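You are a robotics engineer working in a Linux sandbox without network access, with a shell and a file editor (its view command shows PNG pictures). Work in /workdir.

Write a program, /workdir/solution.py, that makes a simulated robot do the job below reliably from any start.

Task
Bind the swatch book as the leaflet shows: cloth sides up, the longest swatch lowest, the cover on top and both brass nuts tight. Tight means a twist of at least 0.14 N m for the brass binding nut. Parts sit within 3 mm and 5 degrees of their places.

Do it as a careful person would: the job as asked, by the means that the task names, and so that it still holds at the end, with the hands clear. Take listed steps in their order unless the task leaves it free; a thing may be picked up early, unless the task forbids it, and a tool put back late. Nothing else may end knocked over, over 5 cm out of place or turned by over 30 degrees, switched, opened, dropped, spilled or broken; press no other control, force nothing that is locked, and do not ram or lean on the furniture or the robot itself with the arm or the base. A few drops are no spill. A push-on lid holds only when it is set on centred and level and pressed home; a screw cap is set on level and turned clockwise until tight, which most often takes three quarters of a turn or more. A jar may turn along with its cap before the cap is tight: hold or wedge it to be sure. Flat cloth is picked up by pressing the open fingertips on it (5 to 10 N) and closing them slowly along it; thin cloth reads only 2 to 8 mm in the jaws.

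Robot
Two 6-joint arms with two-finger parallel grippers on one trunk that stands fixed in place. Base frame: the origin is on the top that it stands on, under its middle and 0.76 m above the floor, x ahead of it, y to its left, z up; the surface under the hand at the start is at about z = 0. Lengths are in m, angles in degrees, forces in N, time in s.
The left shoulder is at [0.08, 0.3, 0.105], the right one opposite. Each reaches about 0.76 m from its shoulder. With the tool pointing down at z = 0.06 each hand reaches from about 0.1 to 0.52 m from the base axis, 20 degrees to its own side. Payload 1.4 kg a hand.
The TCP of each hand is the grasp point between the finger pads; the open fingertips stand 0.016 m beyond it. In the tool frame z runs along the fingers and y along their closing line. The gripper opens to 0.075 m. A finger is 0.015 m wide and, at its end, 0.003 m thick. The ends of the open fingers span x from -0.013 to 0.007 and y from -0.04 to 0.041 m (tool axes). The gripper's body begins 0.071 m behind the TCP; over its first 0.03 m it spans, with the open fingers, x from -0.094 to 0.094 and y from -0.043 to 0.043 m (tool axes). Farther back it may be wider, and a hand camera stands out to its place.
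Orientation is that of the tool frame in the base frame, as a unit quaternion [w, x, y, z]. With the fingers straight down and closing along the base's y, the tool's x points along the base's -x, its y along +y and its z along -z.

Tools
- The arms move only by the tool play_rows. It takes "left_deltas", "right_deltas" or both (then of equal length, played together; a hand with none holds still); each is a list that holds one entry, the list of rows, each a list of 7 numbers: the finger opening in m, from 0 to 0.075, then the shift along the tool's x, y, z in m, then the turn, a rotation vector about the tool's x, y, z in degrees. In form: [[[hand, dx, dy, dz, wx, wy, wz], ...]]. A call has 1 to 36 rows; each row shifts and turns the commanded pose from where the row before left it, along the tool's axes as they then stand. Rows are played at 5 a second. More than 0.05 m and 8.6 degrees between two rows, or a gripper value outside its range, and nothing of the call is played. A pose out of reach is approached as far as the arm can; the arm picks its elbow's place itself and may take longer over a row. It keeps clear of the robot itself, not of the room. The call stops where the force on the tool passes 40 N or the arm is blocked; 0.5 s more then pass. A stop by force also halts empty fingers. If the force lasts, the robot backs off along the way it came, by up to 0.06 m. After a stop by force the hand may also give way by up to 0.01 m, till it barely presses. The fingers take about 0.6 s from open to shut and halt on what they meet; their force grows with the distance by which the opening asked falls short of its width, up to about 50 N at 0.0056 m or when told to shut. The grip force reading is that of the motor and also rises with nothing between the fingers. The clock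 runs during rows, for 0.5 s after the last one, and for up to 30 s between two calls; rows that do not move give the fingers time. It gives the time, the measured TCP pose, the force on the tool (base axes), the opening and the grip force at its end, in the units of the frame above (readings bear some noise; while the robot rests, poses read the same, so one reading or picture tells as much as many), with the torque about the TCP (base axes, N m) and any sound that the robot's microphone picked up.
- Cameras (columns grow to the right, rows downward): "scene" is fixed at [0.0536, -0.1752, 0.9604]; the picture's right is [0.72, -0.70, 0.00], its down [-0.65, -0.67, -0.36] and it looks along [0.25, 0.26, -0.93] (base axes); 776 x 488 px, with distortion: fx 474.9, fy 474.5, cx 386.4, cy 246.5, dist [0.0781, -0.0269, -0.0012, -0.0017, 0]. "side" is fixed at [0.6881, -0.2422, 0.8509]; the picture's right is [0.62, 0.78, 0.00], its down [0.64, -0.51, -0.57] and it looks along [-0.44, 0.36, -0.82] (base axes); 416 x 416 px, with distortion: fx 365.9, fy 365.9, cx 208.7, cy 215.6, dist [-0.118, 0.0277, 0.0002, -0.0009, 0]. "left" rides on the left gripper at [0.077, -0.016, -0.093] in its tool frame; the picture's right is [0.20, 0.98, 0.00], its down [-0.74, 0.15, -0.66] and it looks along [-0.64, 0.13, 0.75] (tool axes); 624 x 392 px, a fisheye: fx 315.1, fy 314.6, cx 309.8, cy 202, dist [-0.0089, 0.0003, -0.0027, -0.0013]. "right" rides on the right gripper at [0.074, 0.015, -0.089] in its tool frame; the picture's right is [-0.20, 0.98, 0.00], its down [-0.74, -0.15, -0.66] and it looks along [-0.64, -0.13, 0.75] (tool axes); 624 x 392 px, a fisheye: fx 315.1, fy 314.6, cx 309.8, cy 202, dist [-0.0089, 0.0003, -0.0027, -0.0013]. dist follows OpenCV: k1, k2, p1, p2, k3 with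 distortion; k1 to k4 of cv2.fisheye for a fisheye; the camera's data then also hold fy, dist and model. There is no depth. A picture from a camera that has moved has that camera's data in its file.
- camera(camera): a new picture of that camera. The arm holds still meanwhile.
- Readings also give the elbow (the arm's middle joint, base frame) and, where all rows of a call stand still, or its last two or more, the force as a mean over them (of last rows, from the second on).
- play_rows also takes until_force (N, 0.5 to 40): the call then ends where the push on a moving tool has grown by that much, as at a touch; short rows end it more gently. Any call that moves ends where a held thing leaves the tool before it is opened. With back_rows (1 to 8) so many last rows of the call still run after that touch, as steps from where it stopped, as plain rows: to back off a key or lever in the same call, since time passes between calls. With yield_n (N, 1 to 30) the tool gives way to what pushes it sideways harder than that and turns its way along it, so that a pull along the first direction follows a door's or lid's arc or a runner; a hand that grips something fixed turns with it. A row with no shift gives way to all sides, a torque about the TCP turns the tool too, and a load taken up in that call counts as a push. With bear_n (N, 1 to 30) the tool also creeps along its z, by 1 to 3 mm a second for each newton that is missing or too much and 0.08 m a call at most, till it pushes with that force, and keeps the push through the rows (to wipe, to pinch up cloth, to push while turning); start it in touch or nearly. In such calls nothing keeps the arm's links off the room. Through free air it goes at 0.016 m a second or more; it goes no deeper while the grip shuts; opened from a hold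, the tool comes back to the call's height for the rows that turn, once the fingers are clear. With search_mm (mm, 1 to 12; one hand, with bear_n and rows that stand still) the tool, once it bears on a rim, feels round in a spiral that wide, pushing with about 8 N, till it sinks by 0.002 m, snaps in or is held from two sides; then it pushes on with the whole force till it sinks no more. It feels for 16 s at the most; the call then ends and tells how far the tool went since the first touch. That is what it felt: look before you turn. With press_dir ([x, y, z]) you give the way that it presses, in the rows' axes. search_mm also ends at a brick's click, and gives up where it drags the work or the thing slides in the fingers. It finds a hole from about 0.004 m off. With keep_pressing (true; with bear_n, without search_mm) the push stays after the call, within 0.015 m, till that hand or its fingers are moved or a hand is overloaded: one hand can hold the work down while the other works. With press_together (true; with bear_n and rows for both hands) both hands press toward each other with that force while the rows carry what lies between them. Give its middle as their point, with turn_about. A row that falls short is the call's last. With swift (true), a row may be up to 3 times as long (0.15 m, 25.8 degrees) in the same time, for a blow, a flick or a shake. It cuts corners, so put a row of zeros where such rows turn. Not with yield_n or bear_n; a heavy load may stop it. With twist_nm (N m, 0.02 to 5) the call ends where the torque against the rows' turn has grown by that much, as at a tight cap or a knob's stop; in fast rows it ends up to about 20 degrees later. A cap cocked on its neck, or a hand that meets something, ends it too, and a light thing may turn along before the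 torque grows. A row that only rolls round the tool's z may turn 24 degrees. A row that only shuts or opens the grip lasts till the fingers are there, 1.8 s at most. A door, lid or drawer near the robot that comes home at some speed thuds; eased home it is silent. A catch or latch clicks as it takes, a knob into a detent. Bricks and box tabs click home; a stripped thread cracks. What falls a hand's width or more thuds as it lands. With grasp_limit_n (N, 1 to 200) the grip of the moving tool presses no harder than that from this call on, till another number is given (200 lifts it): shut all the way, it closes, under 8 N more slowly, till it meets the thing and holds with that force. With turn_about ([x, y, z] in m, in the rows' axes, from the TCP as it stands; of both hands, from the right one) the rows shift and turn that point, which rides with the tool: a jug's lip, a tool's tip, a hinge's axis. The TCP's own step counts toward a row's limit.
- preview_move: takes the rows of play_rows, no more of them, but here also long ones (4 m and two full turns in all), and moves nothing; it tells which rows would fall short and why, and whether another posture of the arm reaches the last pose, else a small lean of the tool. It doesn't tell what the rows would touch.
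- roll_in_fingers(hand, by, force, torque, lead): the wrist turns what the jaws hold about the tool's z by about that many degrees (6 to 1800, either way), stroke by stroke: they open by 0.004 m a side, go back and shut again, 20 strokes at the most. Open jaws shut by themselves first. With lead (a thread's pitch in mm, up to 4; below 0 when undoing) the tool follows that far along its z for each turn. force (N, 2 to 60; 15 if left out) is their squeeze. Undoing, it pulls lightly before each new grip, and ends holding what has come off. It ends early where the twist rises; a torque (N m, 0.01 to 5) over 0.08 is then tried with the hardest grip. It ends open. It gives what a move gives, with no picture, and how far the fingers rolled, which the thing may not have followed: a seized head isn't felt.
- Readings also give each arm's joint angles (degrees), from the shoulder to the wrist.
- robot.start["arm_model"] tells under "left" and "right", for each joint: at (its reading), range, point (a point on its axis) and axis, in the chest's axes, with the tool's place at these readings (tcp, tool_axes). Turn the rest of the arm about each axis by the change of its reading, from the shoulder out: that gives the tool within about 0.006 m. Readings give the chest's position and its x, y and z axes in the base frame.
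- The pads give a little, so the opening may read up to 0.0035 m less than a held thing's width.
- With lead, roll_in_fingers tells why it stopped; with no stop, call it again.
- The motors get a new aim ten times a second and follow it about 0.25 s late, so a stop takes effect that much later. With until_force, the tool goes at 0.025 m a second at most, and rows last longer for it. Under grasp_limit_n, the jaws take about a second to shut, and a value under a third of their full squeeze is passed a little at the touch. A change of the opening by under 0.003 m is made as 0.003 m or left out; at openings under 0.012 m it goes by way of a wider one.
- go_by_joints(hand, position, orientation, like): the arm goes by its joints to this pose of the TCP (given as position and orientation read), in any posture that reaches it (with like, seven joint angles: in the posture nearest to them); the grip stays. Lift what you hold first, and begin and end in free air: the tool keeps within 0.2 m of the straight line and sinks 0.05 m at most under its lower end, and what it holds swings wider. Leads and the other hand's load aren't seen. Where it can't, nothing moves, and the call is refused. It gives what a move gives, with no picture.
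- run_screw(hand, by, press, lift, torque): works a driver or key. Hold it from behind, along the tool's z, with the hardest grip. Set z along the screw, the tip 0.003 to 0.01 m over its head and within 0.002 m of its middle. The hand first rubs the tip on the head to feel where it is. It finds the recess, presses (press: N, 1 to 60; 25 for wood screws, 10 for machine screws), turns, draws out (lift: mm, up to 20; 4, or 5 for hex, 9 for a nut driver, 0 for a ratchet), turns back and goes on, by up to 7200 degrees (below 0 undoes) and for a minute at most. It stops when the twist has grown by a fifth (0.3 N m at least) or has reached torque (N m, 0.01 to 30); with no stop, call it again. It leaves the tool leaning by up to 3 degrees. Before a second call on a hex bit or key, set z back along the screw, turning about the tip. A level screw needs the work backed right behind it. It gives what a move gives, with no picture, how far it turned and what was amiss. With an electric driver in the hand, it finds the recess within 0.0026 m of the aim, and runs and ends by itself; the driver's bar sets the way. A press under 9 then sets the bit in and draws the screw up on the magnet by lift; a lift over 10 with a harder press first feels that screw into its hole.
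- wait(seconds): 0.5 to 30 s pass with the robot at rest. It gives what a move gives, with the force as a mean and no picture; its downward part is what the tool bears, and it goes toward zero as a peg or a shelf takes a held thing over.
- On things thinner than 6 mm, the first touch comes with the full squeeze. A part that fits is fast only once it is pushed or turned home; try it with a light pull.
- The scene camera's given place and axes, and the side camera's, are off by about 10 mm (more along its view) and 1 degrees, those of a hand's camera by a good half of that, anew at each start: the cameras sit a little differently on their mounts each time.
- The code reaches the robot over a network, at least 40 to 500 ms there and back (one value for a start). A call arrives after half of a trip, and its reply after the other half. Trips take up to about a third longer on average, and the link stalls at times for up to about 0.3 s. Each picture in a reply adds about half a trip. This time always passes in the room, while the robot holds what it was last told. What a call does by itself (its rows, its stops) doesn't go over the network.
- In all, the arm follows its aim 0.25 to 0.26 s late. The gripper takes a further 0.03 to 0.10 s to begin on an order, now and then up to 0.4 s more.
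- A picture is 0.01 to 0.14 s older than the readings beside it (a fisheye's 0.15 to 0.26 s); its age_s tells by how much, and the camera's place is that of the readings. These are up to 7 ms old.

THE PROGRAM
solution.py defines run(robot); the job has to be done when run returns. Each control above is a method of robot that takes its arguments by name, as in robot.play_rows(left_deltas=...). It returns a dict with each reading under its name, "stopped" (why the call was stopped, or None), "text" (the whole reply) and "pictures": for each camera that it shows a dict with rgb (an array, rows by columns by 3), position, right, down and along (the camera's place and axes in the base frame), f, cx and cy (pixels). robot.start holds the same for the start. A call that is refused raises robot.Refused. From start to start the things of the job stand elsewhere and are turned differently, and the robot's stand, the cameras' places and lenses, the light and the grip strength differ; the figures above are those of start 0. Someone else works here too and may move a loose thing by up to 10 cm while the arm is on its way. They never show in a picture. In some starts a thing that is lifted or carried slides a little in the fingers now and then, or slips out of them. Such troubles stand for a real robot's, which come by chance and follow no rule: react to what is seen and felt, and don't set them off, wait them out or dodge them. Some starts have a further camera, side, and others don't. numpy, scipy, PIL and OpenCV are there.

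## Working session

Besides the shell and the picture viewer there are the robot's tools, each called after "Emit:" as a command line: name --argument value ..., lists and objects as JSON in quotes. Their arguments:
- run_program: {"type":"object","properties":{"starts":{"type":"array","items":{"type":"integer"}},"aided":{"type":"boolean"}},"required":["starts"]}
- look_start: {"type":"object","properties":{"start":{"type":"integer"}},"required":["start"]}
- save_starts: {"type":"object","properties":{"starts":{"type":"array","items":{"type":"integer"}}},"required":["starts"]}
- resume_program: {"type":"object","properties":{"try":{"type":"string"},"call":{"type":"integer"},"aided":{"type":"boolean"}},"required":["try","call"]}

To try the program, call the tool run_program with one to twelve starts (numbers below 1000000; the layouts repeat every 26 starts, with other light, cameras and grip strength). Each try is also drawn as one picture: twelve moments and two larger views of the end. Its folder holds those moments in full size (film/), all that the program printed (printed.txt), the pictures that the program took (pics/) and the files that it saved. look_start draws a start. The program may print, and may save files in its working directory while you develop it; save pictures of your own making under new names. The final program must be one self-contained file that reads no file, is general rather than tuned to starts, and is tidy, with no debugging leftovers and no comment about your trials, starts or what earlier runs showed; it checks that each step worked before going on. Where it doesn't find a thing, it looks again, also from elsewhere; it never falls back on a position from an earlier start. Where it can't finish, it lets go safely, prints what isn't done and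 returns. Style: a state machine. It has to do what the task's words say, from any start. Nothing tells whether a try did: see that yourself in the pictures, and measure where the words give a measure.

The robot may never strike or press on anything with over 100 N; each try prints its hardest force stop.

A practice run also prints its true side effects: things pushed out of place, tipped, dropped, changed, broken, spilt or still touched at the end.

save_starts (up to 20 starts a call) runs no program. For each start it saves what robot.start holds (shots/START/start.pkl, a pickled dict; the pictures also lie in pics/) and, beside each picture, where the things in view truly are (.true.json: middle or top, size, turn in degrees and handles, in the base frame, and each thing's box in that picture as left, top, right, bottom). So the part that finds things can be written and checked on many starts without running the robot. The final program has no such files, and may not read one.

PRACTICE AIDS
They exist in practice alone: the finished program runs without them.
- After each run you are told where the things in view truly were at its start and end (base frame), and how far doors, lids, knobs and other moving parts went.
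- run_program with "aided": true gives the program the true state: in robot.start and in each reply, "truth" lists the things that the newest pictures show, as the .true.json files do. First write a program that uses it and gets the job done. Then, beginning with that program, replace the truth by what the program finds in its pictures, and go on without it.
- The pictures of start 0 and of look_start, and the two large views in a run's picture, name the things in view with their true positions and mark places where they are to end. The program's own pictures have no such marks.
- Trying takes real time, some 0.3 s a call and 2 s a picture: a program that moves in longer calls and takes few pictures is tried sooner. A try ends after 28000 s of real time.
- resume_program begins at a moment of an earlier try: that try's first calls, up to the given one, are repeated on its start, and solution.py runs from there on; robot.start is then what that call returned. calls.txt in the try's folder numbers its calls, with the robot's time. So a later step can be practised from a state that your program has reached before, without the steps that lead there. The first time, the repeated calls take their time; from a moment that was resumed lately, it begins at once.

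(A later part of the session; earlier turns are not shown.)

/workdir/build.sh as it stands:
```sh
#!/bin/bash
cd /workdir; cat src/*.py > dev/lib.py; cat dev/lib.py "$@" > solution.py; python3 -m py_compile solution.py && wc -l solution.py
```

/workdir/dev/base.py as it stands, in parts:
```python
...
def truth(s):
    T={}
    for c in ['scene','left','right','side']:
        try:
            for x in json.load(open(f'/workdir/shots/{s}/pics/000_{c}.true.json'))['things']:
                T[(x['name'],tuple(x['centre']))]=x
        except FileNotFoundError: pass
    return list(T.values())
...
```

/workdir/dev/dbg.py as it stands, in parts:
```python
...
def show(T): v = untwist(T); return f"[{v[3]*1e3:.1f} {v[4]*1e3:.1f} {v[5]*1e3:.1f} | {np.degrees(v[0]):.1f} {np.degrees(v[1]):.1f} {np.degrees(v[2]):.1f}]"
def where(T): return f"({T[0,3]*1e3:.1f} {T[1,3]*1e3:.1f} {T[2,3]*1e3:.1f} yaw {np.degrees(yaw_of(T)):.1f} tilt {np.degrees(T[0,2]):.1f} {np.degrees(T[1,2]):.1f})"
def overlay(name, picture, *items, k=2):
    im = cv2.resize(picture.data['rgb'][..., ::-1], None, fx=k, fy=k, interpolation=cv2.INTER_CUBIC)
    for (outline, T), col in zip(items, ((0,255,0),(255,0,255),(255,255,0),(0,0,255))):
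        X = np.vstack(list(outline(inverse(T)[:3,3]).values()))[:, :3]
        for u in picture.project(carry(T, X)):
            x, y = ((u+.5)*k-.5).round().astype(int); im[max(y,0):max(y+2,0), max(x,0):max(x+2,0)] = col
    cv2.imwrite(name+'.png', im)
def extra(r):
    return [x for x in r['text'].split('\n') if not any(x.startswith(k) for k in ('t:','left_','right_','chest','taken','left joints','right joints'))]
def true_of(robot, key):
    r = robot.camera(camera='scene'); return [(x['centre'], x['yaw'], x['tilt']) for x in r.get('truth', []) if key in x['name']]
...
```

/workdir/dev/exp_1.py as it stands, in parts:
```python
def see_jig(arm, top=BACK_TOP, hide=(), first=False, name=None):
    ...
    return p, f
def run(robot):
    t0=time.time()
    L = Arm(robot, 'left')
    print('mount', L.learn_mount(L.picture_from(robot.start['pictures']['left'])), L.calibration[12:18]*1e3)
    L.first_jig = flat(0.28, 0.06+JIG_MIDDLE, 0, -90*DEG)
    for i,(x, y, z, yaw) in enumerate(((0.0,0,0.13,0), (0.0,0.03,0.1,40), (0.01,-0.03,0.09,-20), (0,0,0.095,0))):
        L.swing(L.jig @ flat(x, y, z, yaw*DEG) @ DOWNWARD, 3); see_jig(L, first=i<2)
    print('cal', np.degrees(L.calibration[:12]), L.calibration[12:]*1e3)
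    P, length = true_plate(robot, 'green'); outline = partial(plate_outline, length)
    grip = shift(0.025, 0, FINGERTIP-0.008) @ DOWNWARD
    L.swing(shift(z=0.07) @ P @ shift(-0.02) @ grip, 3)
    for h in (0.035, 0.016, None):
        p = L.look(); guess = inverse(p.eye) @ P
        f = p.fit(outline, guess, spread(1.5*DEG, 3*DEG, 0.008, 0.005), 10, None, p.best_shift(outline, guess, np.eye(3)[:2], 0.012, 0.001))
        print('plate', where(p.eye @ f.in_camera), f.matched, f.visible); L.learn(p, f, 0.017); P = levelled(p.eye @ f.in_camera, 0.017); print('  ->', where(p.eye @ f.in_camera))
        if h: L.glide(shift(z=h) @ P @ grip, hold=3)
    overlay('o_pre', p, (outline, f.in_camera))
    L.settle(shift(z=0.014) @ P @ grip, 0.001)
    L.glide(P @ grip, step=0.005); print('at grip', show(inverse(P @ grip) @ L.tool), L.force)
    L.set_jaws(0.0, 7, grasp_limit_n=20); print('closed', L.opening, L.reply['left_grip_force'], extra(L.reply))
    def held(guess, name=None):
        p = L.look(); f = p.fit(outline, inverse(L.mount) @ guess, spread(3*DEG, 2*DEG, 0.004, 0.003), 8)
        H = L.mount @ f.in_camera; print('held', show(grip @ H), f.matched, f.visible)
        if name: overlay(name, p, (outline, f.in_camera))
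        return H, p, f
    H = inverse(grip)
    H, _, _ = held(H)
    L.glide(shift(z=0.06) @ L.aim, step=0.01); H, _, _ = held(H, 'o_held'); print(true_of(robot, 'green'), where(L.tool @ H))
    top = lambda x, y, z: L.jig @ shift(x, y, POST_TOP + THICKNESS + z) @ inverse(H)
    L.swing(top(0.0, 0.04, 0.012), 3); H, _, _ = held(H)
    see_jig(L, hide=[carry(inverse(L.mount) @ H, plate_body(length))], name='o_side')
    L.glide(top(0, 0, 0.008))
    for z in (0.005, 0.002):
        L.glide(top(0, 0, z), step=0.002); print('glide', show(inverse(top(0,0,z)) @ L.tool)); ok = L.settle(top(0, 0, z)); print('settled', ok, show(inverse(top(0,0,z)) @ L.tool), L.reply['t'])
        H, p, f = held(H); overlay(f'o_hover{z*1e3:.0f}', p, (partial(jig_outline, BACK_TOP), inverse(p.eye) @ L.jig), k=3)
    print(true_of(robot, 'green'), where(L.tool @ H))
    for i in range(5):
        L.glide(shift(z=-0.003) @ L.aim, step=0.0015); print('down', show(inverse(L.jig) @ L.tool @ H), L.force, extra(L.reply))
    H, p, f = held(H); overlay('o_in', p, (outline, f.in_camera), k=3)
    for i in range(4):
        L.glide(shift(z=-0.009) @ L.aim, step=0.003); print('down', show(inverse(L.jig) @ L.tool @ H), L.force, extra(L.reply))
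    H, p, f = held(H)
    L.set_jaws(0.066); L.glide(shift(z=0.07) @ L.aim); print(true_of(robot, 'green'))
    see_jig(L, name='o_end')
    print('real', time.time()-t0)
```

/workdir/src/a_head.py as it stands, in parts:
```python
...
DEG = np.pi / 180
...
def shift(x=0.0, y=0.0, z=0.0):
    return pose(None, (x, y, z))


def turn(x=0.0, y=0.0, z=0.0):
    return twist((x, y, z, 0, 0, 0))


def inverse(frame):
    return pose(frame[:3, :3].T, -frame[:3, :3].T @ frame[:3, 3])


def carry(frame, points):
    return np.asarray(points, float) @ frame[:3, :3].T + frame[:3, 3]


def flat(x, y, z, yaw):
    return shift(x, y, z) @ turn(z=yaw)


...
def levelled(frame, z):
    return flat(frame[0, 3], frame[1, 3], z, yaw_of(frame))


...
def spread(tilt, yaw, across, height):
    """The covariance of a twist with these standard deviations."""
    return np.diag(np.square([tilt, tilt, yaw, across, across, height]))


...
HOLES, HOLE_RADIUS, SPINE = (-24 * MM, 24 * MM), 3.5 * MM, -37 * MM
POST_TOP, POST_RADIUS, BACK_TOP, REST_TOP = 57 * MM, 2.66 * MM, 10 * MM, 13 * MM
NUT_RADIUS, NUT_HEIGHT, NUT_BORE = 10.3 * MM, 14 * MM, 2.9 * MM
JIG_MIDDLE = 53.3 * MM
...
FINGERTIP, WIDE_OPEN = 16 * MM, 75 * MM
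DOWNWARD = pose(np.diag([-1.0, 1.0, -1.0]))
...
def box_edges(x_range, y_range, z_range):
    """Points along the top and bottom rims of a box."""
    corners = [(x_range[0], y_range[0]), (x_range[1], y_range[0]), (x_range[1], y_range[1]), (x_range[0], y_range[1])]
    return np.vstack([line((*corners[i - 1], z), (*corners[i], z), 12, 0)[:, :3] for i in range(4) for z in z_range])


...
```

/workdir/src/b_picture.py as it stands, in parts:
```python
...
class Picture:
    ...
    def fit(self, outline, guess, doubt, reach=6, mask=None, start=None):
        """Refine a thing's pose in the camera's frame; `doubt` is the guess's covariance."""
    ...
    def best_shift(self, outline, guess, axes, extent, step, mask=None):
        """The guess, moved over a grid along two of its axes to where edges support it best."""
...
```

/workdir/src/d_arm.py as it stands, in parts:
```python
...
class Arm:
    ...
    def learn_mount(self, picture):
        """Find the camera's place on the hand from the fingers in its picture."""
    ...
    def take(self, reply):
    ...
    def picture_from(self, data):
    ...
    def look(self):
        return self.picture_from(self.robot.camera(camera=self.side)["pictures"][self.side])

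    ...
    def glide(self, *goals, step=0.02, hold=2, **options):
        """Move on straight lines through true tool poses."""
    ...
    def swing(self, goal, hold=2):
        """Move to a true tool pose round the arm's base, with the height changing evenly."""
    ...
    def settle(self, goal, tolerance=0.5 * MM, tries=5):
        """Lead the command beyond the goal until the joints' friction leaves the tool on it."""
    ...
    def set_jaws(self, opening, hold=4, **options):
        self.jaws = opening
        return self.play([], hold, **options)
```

View /workdir/runs/006_start0/o_hover2.png

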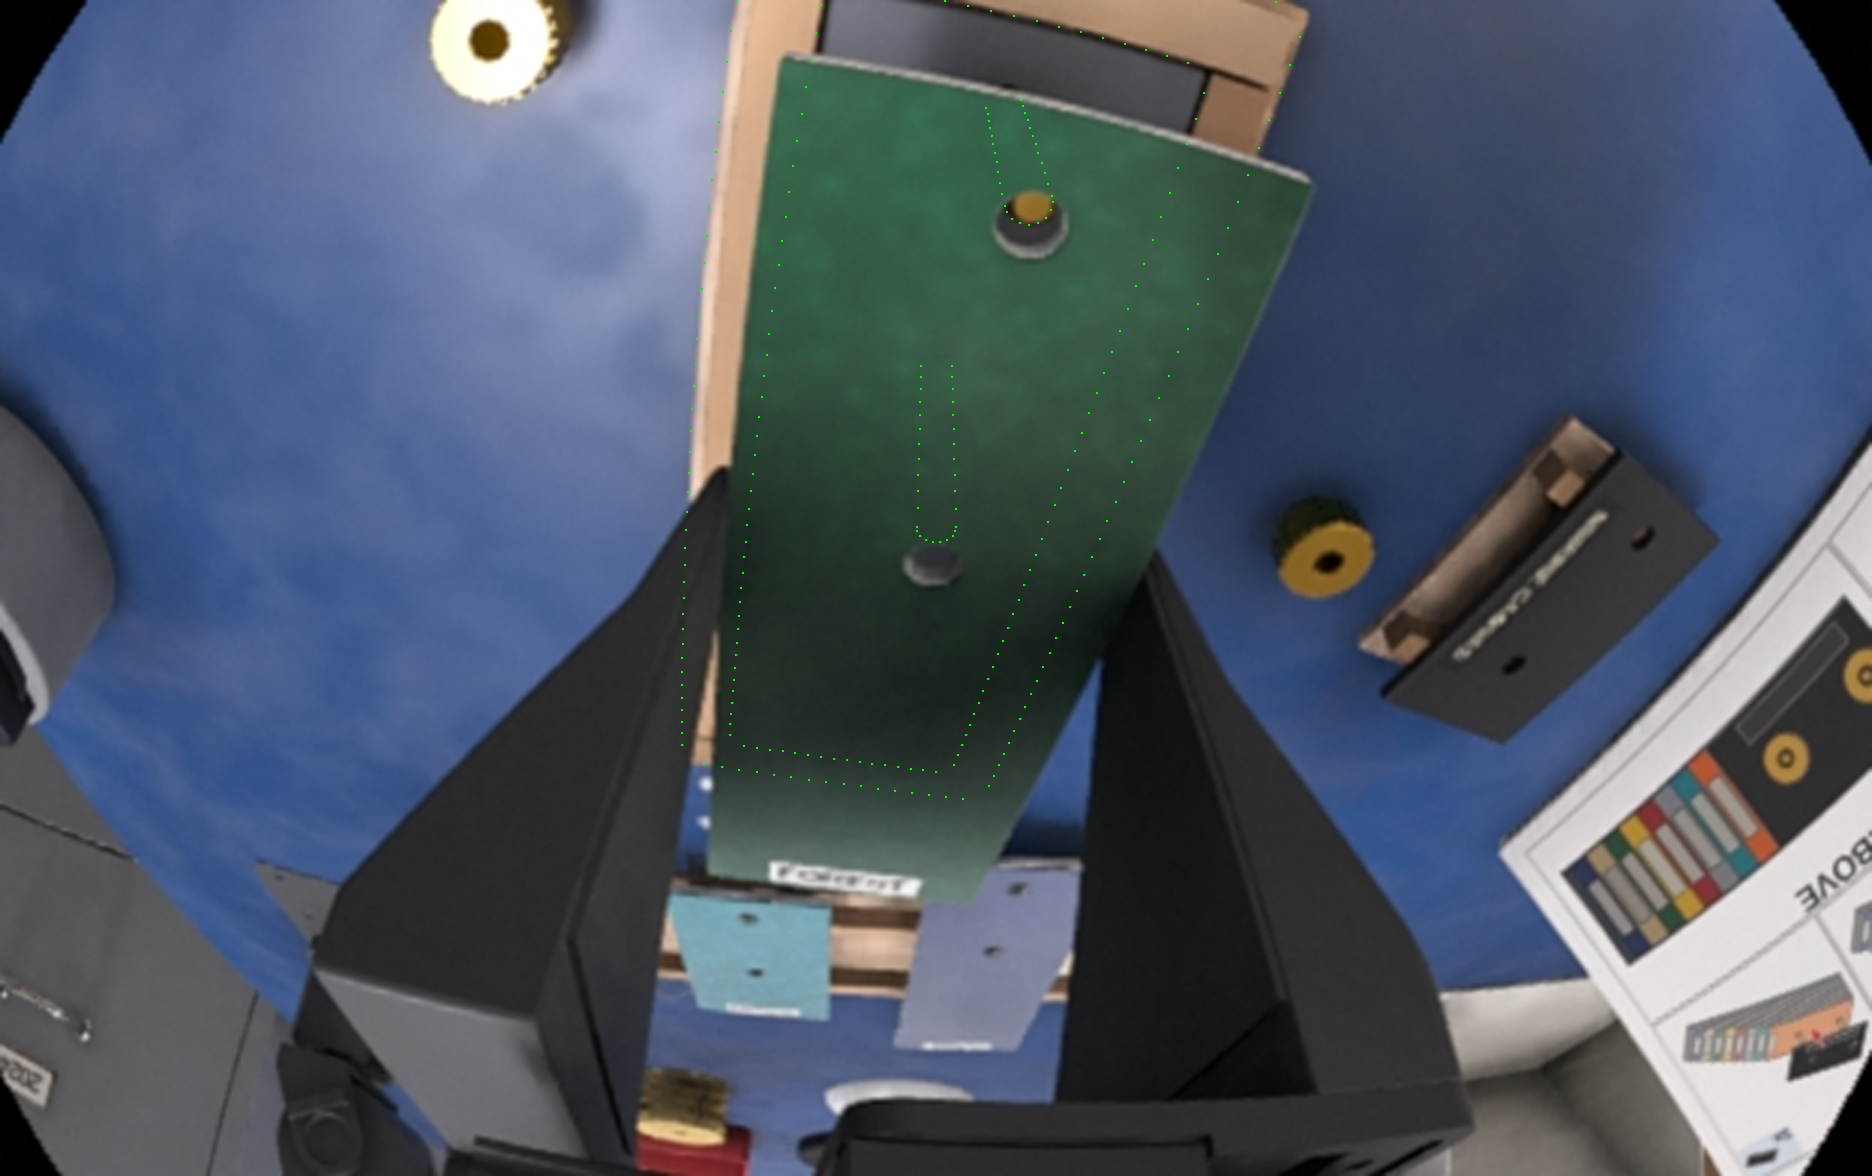

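View /workdir/runs/006_start0/o_side.png

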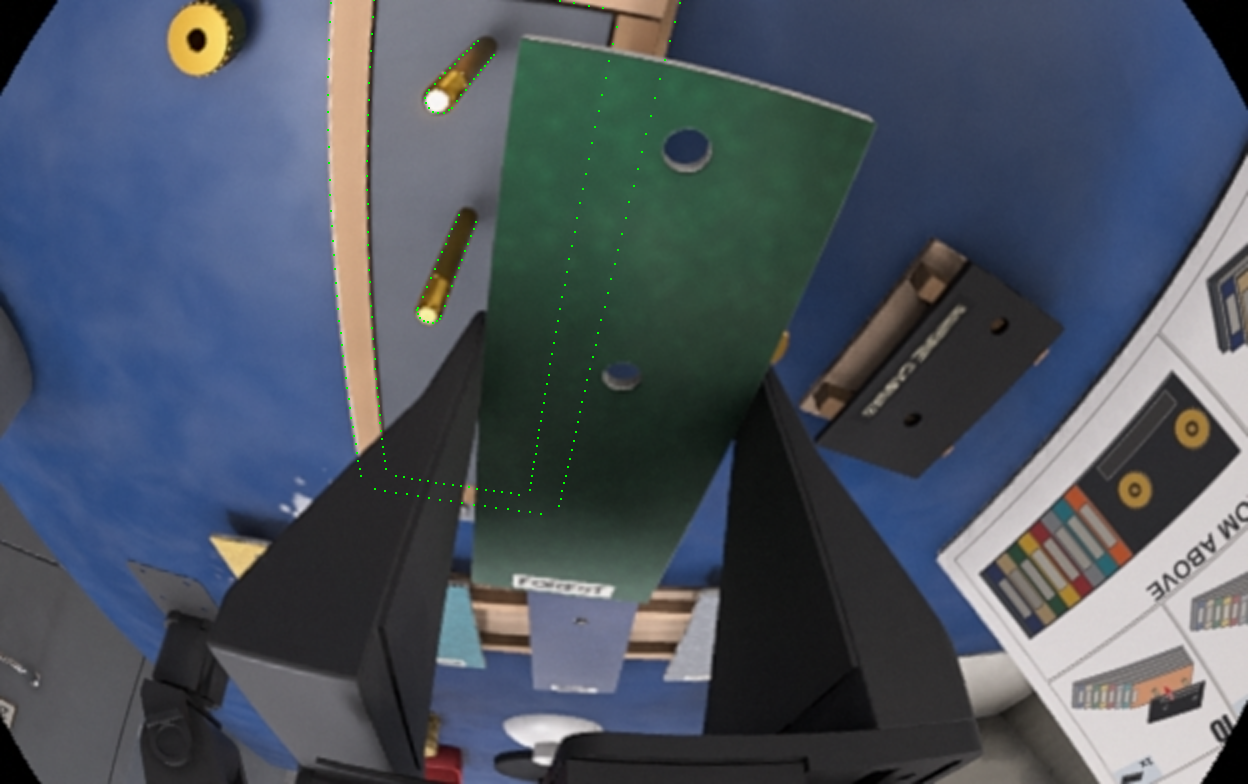

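View /workdir/runs/006_start0/o_end.png

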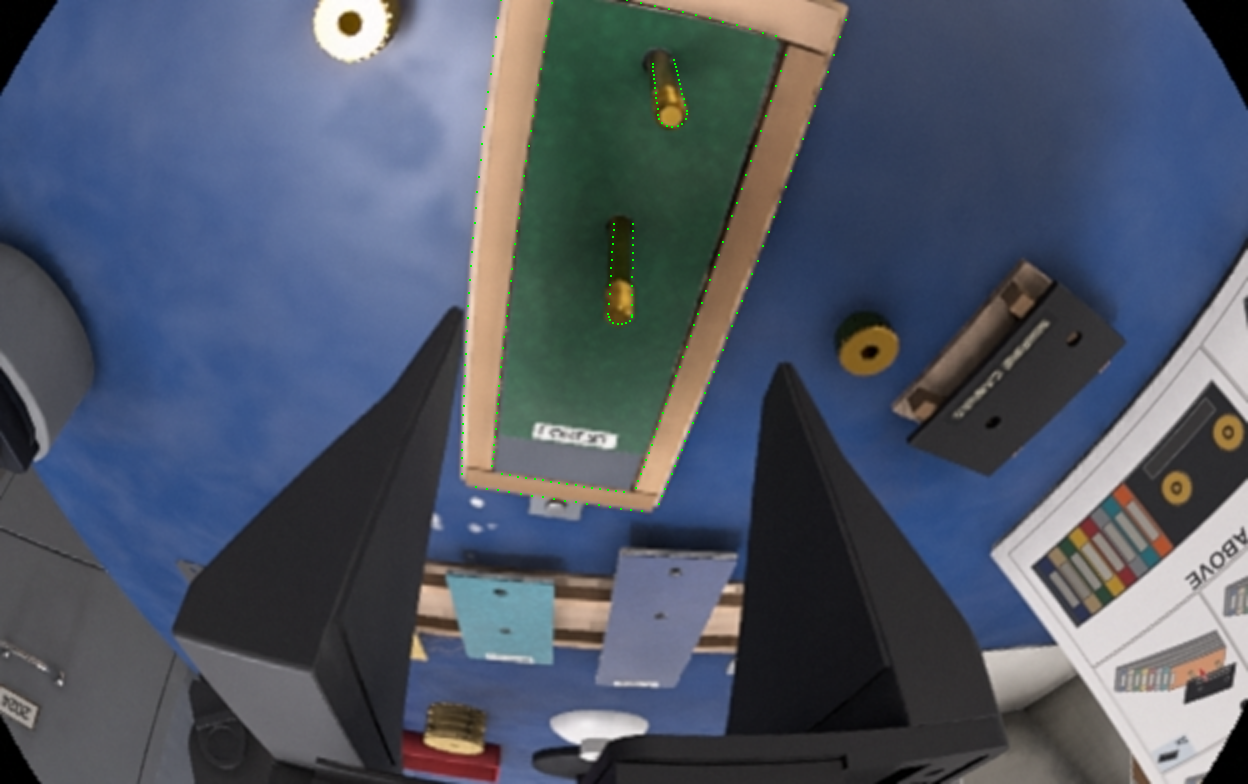

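View /workdir/start0/pics/000_scene.png

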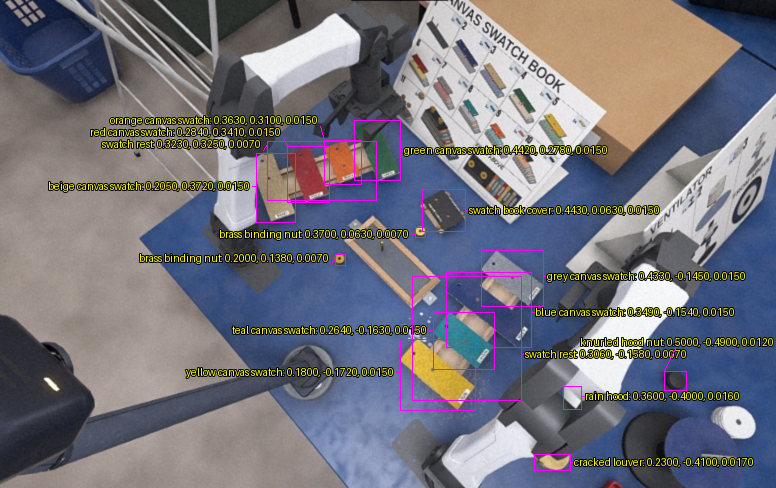

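```bash
cd /workdir; ls runs; ls runs/006_start0 runs/006_start0/pics | head -80; cat runs/006_start0/calls.txt | cut -c1-150 | head -70; nproc; free -g; ps aux --sort=-%cpu | head
```

```text
003_start25
004_start0
005_start0
006_start0
runs/006_start0:
calls.txt
film
film.png
o_end.png
o_held.png
o_hover2.png
o_hover5.png
o_in.png
o_pre.png
o_side.png
pics
printed.txt
solution.py

runs/006_start0/pics:
000_left.json
000_left.png
000_right.json
000_right.png
000_scene.json
000_scene.png
000_side.json
000_side.png
002_left.json
002_left.png
005_left.json
005_left.png
007_left.json
007_left.png
010_left.json
010_left.png
012_left.json
012_left.png
015_left.json
015_left.png
017_left.json
017_left.png
022_left.json
022_left.png
024_left.json
024_left.png
025_scene.json
025_scene.png
027_left.json
027_left.png
028_left.json
028_left.png
038_left.json
038_left.png
042_left.json
042_left.png
043_scene.json
043_scene.png
050_left.json
050_left.png
056_left.json
056_left.png
060_scene.json
060_scene.png
061_left.json
061_left.png
1 4.7 s play_rows
2 4.8 s camera
3 7.6 s play_rows
4 7.7 s camera
5 11.5 s play_rows
6 11.6 s camera
7 13.7 s play_rows
8 13.8 s camera
9 17.8 s play_rows
10 17.9 s camera
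11 19.6 s play_rows
12 19.8 s camera
13 21.3 s play_rows
14 21.4 s camera
15 22.6 s play_rows
16 24.2 s play_rows
17 27.3 s play_rows
18 27.4 s camera
19 29.9 s play_rows
20 30.1 s camera
21 30.3 s camera
22 34.0 s play_rows
23 34.1 s camera
24 34.4 s camera
25 36.1 s play_rows
26 37.5 s play_rows
27 38.6 s play_rows
28 39.6 s play_rows
29 40.7 s play_rows
30 41.7 s play_rows
31 42.7 s play_rows
32 42.9 s camera
33 44.5 s play_rows
34 45.5 s play_rows
35 46.5 s play_rows
36 46.7 s camera
37 46.9 s camera
38 48.6 s play_rows
39 50.3 s play_rows
40 51.9 s play_rows
41 53.5 s play_rows
42 55.0 s play_rows
43 55.1 s camera
44 57.1 s play_rows
45 58.9 s play_rows
46 60.8 s play_rows
47 62.6 s play_rows
48 62.7 s camera
49 64.8 s play_rows
50 66.7 s play_rows
51 66.8 s camera
52 67.0 s camera
2
               total        used        free      shared  buff/cache   available
Mem:               3           0           3           0           0           3
Swap:              0           0           0
USER       PID %CPU %MEM    VSZ   RSS TTY      STAT START   TIME COMMAND
root         1  0.2  0.3  64748 12824 ?        S<Ll 09:02   0:07 /process_api --firecracker-init --addr 0.0.0.0:2024 --max-ws-buffer-size 32768 --block-local-connections --log-vsock-port 5002 --control-vsock-port 5001 --listen-vsock-port 2024 --tcp-readiness-only --auth-required
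root      1306  0.2  0.0      0     0 ?        I    09:33   0:01 [kdamond.0]
root        11  0.0  0.0      0     0 ?        I    09:02   0:00 [kworker/0:1-virtio_vsock]
root      1322  0.0  0.0      0     0 ?        I    09:33   0:00 [kworker/1:0-events]
root        15  0.0  0.0      0     0 ?        I    09:02   0:00 [rcu_preempt]
root        41  0.0  0.0      0     0 ?        S    09:02   0:00 [kcompactd0]
agent      445  0.0  0.1   6084  5028 ?        Ss   09:02   0:00 bash /dev/fd/3
```

```bash
cd /workdir; ls -l --time-style=full-iso runs/006_start0/pics/*.png runs/006_start0/*.png| awk '{print $7, $9}'; python3 - <<'E'
import sys; sys.path.insert(0,'dev')
from base import *
for s in range(26):
    T=truth(s); 
    def f(k):
        return ' '.join('(%.3f %.3f %4d)'%(x['centre'][0],x['centre'][1],x['yaw']) for x in T if k in x['name']) or '-'
    print(s,'cover',f('book cover'),'nuts',f('binding nut'),'back',f('book back'), 'rests', f('swatch rest'))
print(sorted({x['name'] for s in range(26) for x in truth(s)}))
E
```

```text
00:00:00.000000000 runs/006_start0/film.png
09:46:05.297674536 runs/006_start0/o_end.png
09:43:06.909668016 runs/006_start0/o_held.png
09:44:27.057670945 runs/006_start0/o_hover2.png
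09:44:07.061670214 runs/006_start0/o_hover5.png
09:45:12.397672602 runs/006_start0/o_in.png
09:42:38.325666971 runs/006_start0/o_pre.png
09:43:27.193668757 runs/006_start0/o_side.png
00:00:00.000000000 runs/006_start0/pics/000_left.png
00:00:00.000000000 runs/006_start0/pics/000_right.png
00:00:00.000000000 runs/006_start0/pics/000_scene.png
00:00:00.000000000 runs/006_start0/pics/000_side.png
00:00:00.000000000 runs/006_start0/pics/002_left.png
00:00:00.000000000 runs/006_start0/pics/005_left.png
00:00:00.000000000 runs/006_start0/pics/007_left.png
00:00:00.000000000 runs/006_start0/pics/010_left.png
00:00:00.000000000 runs/006_start0/pics/012_left.png
00:00:00.000000000 runs/006_start0/pics/015_left.png
00:00:00.000000000 runs/006_start0/pics/017_left.png
00:00:00.000000000 runs/006_start0/pics/022_left.png
00:00:00.000000000 runs/006_start0/pics/024_left.png
00:00:00.000000000 runs/006_start0/pics/025_scene.png
00:00:00.000000000 runs/006_start0/pics/027_left.png
00:00:00.000000000 runs/006_start0/pics/028_left.png
00:00:00.000000000 runs/006_start0/pics/038_left.png
00:00:00.000000000 runs/006_start0/pics/042_left.png
00:00:00.000000000 runs/006_start0/pics/043_scene.png
00:00:00.000000000 runs/006_start0/pics/050_left.png
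00:00:00.000000000 runs/006_start0/pics/056_left.png
00:00:00.000000000 runs/006_start0/pics/060_scene.png
00:00:00.000000000 runs/006_start0/pics/061_left.png
0 cover (0.443 0.063 -102) nuts (0.370 0.063 -168) (0.200 0.138 -106) back - rests (0.323 0.325 -112) (0.306 -0.158  -84)
1 cover (0.437 0.179  -91) nuts (0.170 0.215 -154) (0.361 0.279  -11) back - rests (0.356 0.401  -89) (0.437 0.179  -91)
2 cover (0.436 0.123 -106) nuts (0.441 -0.012    2) (0.415 0.205   -3) back - rests (0.299 0.371  -89)
3 cover (0.393 0.087 -102) nuts (0.383 0.191  160) (0.475 0.279    2) back - rests (0.282 0.427 -106)
4 cover (0.439 0.074 -115) nuts (0.379 0.185  -84) (0.473 -0.015  -36) back - rests (0.293 0.335  -84) (0.277 -0.157 -112)
5 cover (0.412 0.073  -90) nuts (0.198 0.132   95) (0.395 0.151  -84) back - rests (0.316 0.289  -96) (0.313 -0.168  -77)
6 cover (0.415 0.027  -84) nuts (0.132 0.077  136) (0.378 0.181  -71) back - rests (0.311 0.329  -68) (0.330 -0.196 -109)
7 cover (0.404 0.220 -118) nuts (0.148 0.183   33) (0.169 0.059 -137) back - rests (0.404 0.220 -118)
8 cover (0.396 0.153  -82) nuts (0.503 0.124   81) (0.171 0.035 -151) back - rests (0.321 0.336 -103) (0.396 0.153  -82) (0.338 -0.151  -71)
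9 cover (0.416 0.088  -80) nuts (0.538 0.357  -94) (0.382 0.165  130) back - rests (0.309 0.300 -100) (0.311 -0.172  -67) (0.416 0.088  -80)
10 cover (0.404 0.183  -85) nuts (0.483 0.199  106) (0.352 0.061   39) back - rests (0.352 0.381  -97) (0.404 0.183  -85)
11 cover (0.385 0.109 -102) nuts (0.325 -0.014   49) (0.370 0.196   87) back - rests (0.327 0.350  -86)
12 cover (0.422 -0.015  -73) nuts (0.419 0.177  111) (0.169 0.009 -117) back - rests (0.296 0.296  -85) (0.316 -0.218  -72)
13 cover (0.417 0.020  -88) nuts (0.274 -0.102 -129) (0.137 0.064  -85) back - rests (0.336 0.302  -78) (0.348 -0.196  -85)
14 cover (0.443 0.186  -88) nuts (0.362 0.148   95) (0.167 0.215  -18) back - rests (0.443 0.186  -88) (0.312 0.395  -74)
15 cover (0.396 0.154  -61) nuts (0.204 0.025   32) (0.386 0.252  -92) back - rests (0.364 0.373 -106) (0.396 0.154  -61)
16 cover (0.416 0.153  -98) nuts (0.481 0.295 -115) (0.346 0.328 -157) back - rests (0.268 -0.116  -96)
17 cover (0.418 0.155  -80) nuts (0.384 0.080   -6) (0.201 0.026 -121) back - rests (0.326 0.366 -107) (0.418 0.155  -80)
18 cover (0.427 0.204  -89) nuts (0.184 0.208    9) (0.483 -0.150  104) back - rests (0.427 0.204  -89) (0.293 0.385  -91)
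19 cover (0.389 0.176  -99) nuts (0.486 0.160 -177) (0.337 0.015 -176) back - rests (0.389 0.176  -99) (0.335 0.418  -68)
20 cover (0.414 0.024 -110) nuts (0.200 -0.019   90) (0.524 -0.084  162) back - rests (0.334 0.320  -96) (0.323 -0.192  -94)
21 cover (0.421 0.043  -94) nuts (0.333 0.194  -88) (0.177 0.007   50) back - rests (0.299 0.315  -76) (0.344 -0.186  -78)
22 cover (0.433 0.012 -109) nuts (0.131 -0.037  -41) (0.401 0.142   25) back - rests (0.363 0.316  -98) (0.328 -0.215  -83)
23 cover (0.394 0.242  -70) nuts (0.435 0.161   15) (0.164 0.115   87) back - rests (0.292 0.432  -81)
24 cover (0.407 0.207 -108) nuts (0.439 -0.056  -46) (0.342 0.007  141) back - rests (0.407 0.207 -108) (0.291 0.370  -78)
25 cover (0.393 -0.035  -94) nuts (0.391 0.158  124) (0.360 0.087   88) back (0.280 0.010  -90) rests (0.328 0.282  -70) (0.317 -0.219  -91) (0.393 -0.035  -94)
['beige canvas swatch', 'blue canvas swatch', 'brass binding nut', 'cover pole', 'cracked louver', 'green canvas swatch', 'grey canvas swatch', 'knurled hood nut', 'orange canvas swatch', 'rain hood', 'red canvas swatch', 'swatch book back', 'swatch book cover', 'swatch rest', 'teal canvas swatch', 'yellow canvas swatch']
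```

```bash
cd /workdir; python3 - <<'E'
s=open('dev/exp_1.py').read()
head=s[:s.index('def run(robot)')]
open('dev/exp_2.py','w').write(head+'''def run(robot):
    t0=time.time(); print('clock', time.strftime('%X'))
    L = Arm(robot, 'left')
    print('mount', L.learn_mount(L.picture_from(robot.start['pictures']['left'])), L.calibration[12:18]*1e3)
    L.first_jig = flat(0.28, 0.06+JIG_MIDDLE, 0, -90*DEG)
    for i,(x, y, z, yaw) in enumerate(((0.0,0,0.13,0), (0.0,0.03,0.1,40))):
        L.swing(L.jig @ flat(x, y, z, yaw*DEG) @ DOWNWARD, 3); see_jig(L, first=i<2)
    nuts = [x for x in robot.start['truth'] if 'binding nut' in x['name']]
    print(nuts)
    c = max(nuts, key=lambda x: x['centre'][0])['centre'] if nuts else (0.37, 0.063)
    N = flat(c[0], c[1], NUT_HEIGHT, -50*DEG)
    grip = shift(0, 0, FINGERTIP-0.011) @ DOWNWARD
    L.jaws = 0.04
    L.swing(shift(z=0.06) @ N @ grip, 3)
    for h in (0.018, None):
        p = L.look(); guess = inverse(p.eye) @ N
        f = p.fit(nut_outline, guess, spread(0.5*DEG, 0.01, 0.008, 0.001), 5, None, p.best_shift(nut_outline, guess, np.eye(3)[:2], 0.012, 0.001))
        print('nut', where(p.eye @ f.in_camera), f.matched, f.visible); N = levelled(p.eye @ f.in_camera, NUT_HEIGHT)
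        if h: L.glide(shift(z=h) @ N @ grip, hold=3)
    overlay('o_pre', p, (nut_outline, f.in_camera), k=3)
    L.glide(P := N @ grip, step=0.005); L.settle(P, 0.001, 2); print('at grip', show(inverse(P) @ L.tool), L.force)
    L.set_jaws(0.0, 7, grasp_limit_n=20); print('closed', L.opening, L.reply['left_grip_force'], extra(L.reply))
    def held(guess, name=None):
        p = L.look(); f = p.fit(nut_outline, inverse(L.mount) @ guess, spread(2*DEG, 0.01, 0.003, 0.002), 6)
        H = L.mount @ f.in_camera; print('held', show(grip @ H), f.matched, f.visible)
        if name: overlay(name, p, (nut_outline, f.in_camera), (partial(jig_outline, BACK_TOP), inverse(p.eye) @ L.jig), k=3)
        return H, p, f
    H, _, _ = held(inverse(grip))
    L.glide(shift(z=0.075) @ L.aim, step=0.015)
    top = lambda x, y, z: L.jig @ shift(HOLES[0] + x, y, POST_TOP + NUT_HEIGHT + z) @ turn(z=30*DEG) @ inverse(H)
    L.swing(top(-0.02, -0.012, 0.008), 3); H, _, _ = held(H, 'o_held')
    see_jig(L, hide=[carry(inverse(L.mount) @ H, box_edges((-.011,.011),(-.011,.011),(-.014,0)))], name='o_side')
    L.glide(top(0, 0, 0.004), step=0.005)
    ok = L.settle(top(0, 0, 0.003)); print('settled', ok, show(inverse(top(0,0,0.003)) @ L.tool), L.reply['t'])
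    H, p, f = held(H, 'o_hover')
    for i in range(4):
        L.glide(shift(z=-0.003) @ L.aim, step=0.0015); print('down', show(inverse(L.jig) @ L.tool @ H), L.force, extra(L.reply))
        if L.force[2] > 4: break
    H, p, f = held(H, 'o_in'); print(true_of(robot, 'binding nut'))
    for i in range(2):
        print('before roll', L.reply['t'], time.time()-t0, np.degrees(L.joints))
        L.take(robot.roll_in_fingers(hand='left', by=360, force=15, torque=0.2, lead=1.0))
        print(L.reply['text']); print({k: v for k, v in L.reply.items() if k not in ('text', 'truth', 'pictures')})
        print('after', show(inverse(L.jig) @ L.tool @ H), time.time()-t0)
        p = L.look(); overlay(f'o_roll{i}', p, (partial(jig_outline, BACK_TOP), inverse(p.eye) @ L.jig), k=3); print(true_of(robot, 'binding nut'))
    print('real', time.time()-t0, time.strftime('%X'))
''')
E
./build.sh dev/dbg.py dev/exp_2.py
```

```text
634 solution.py
```

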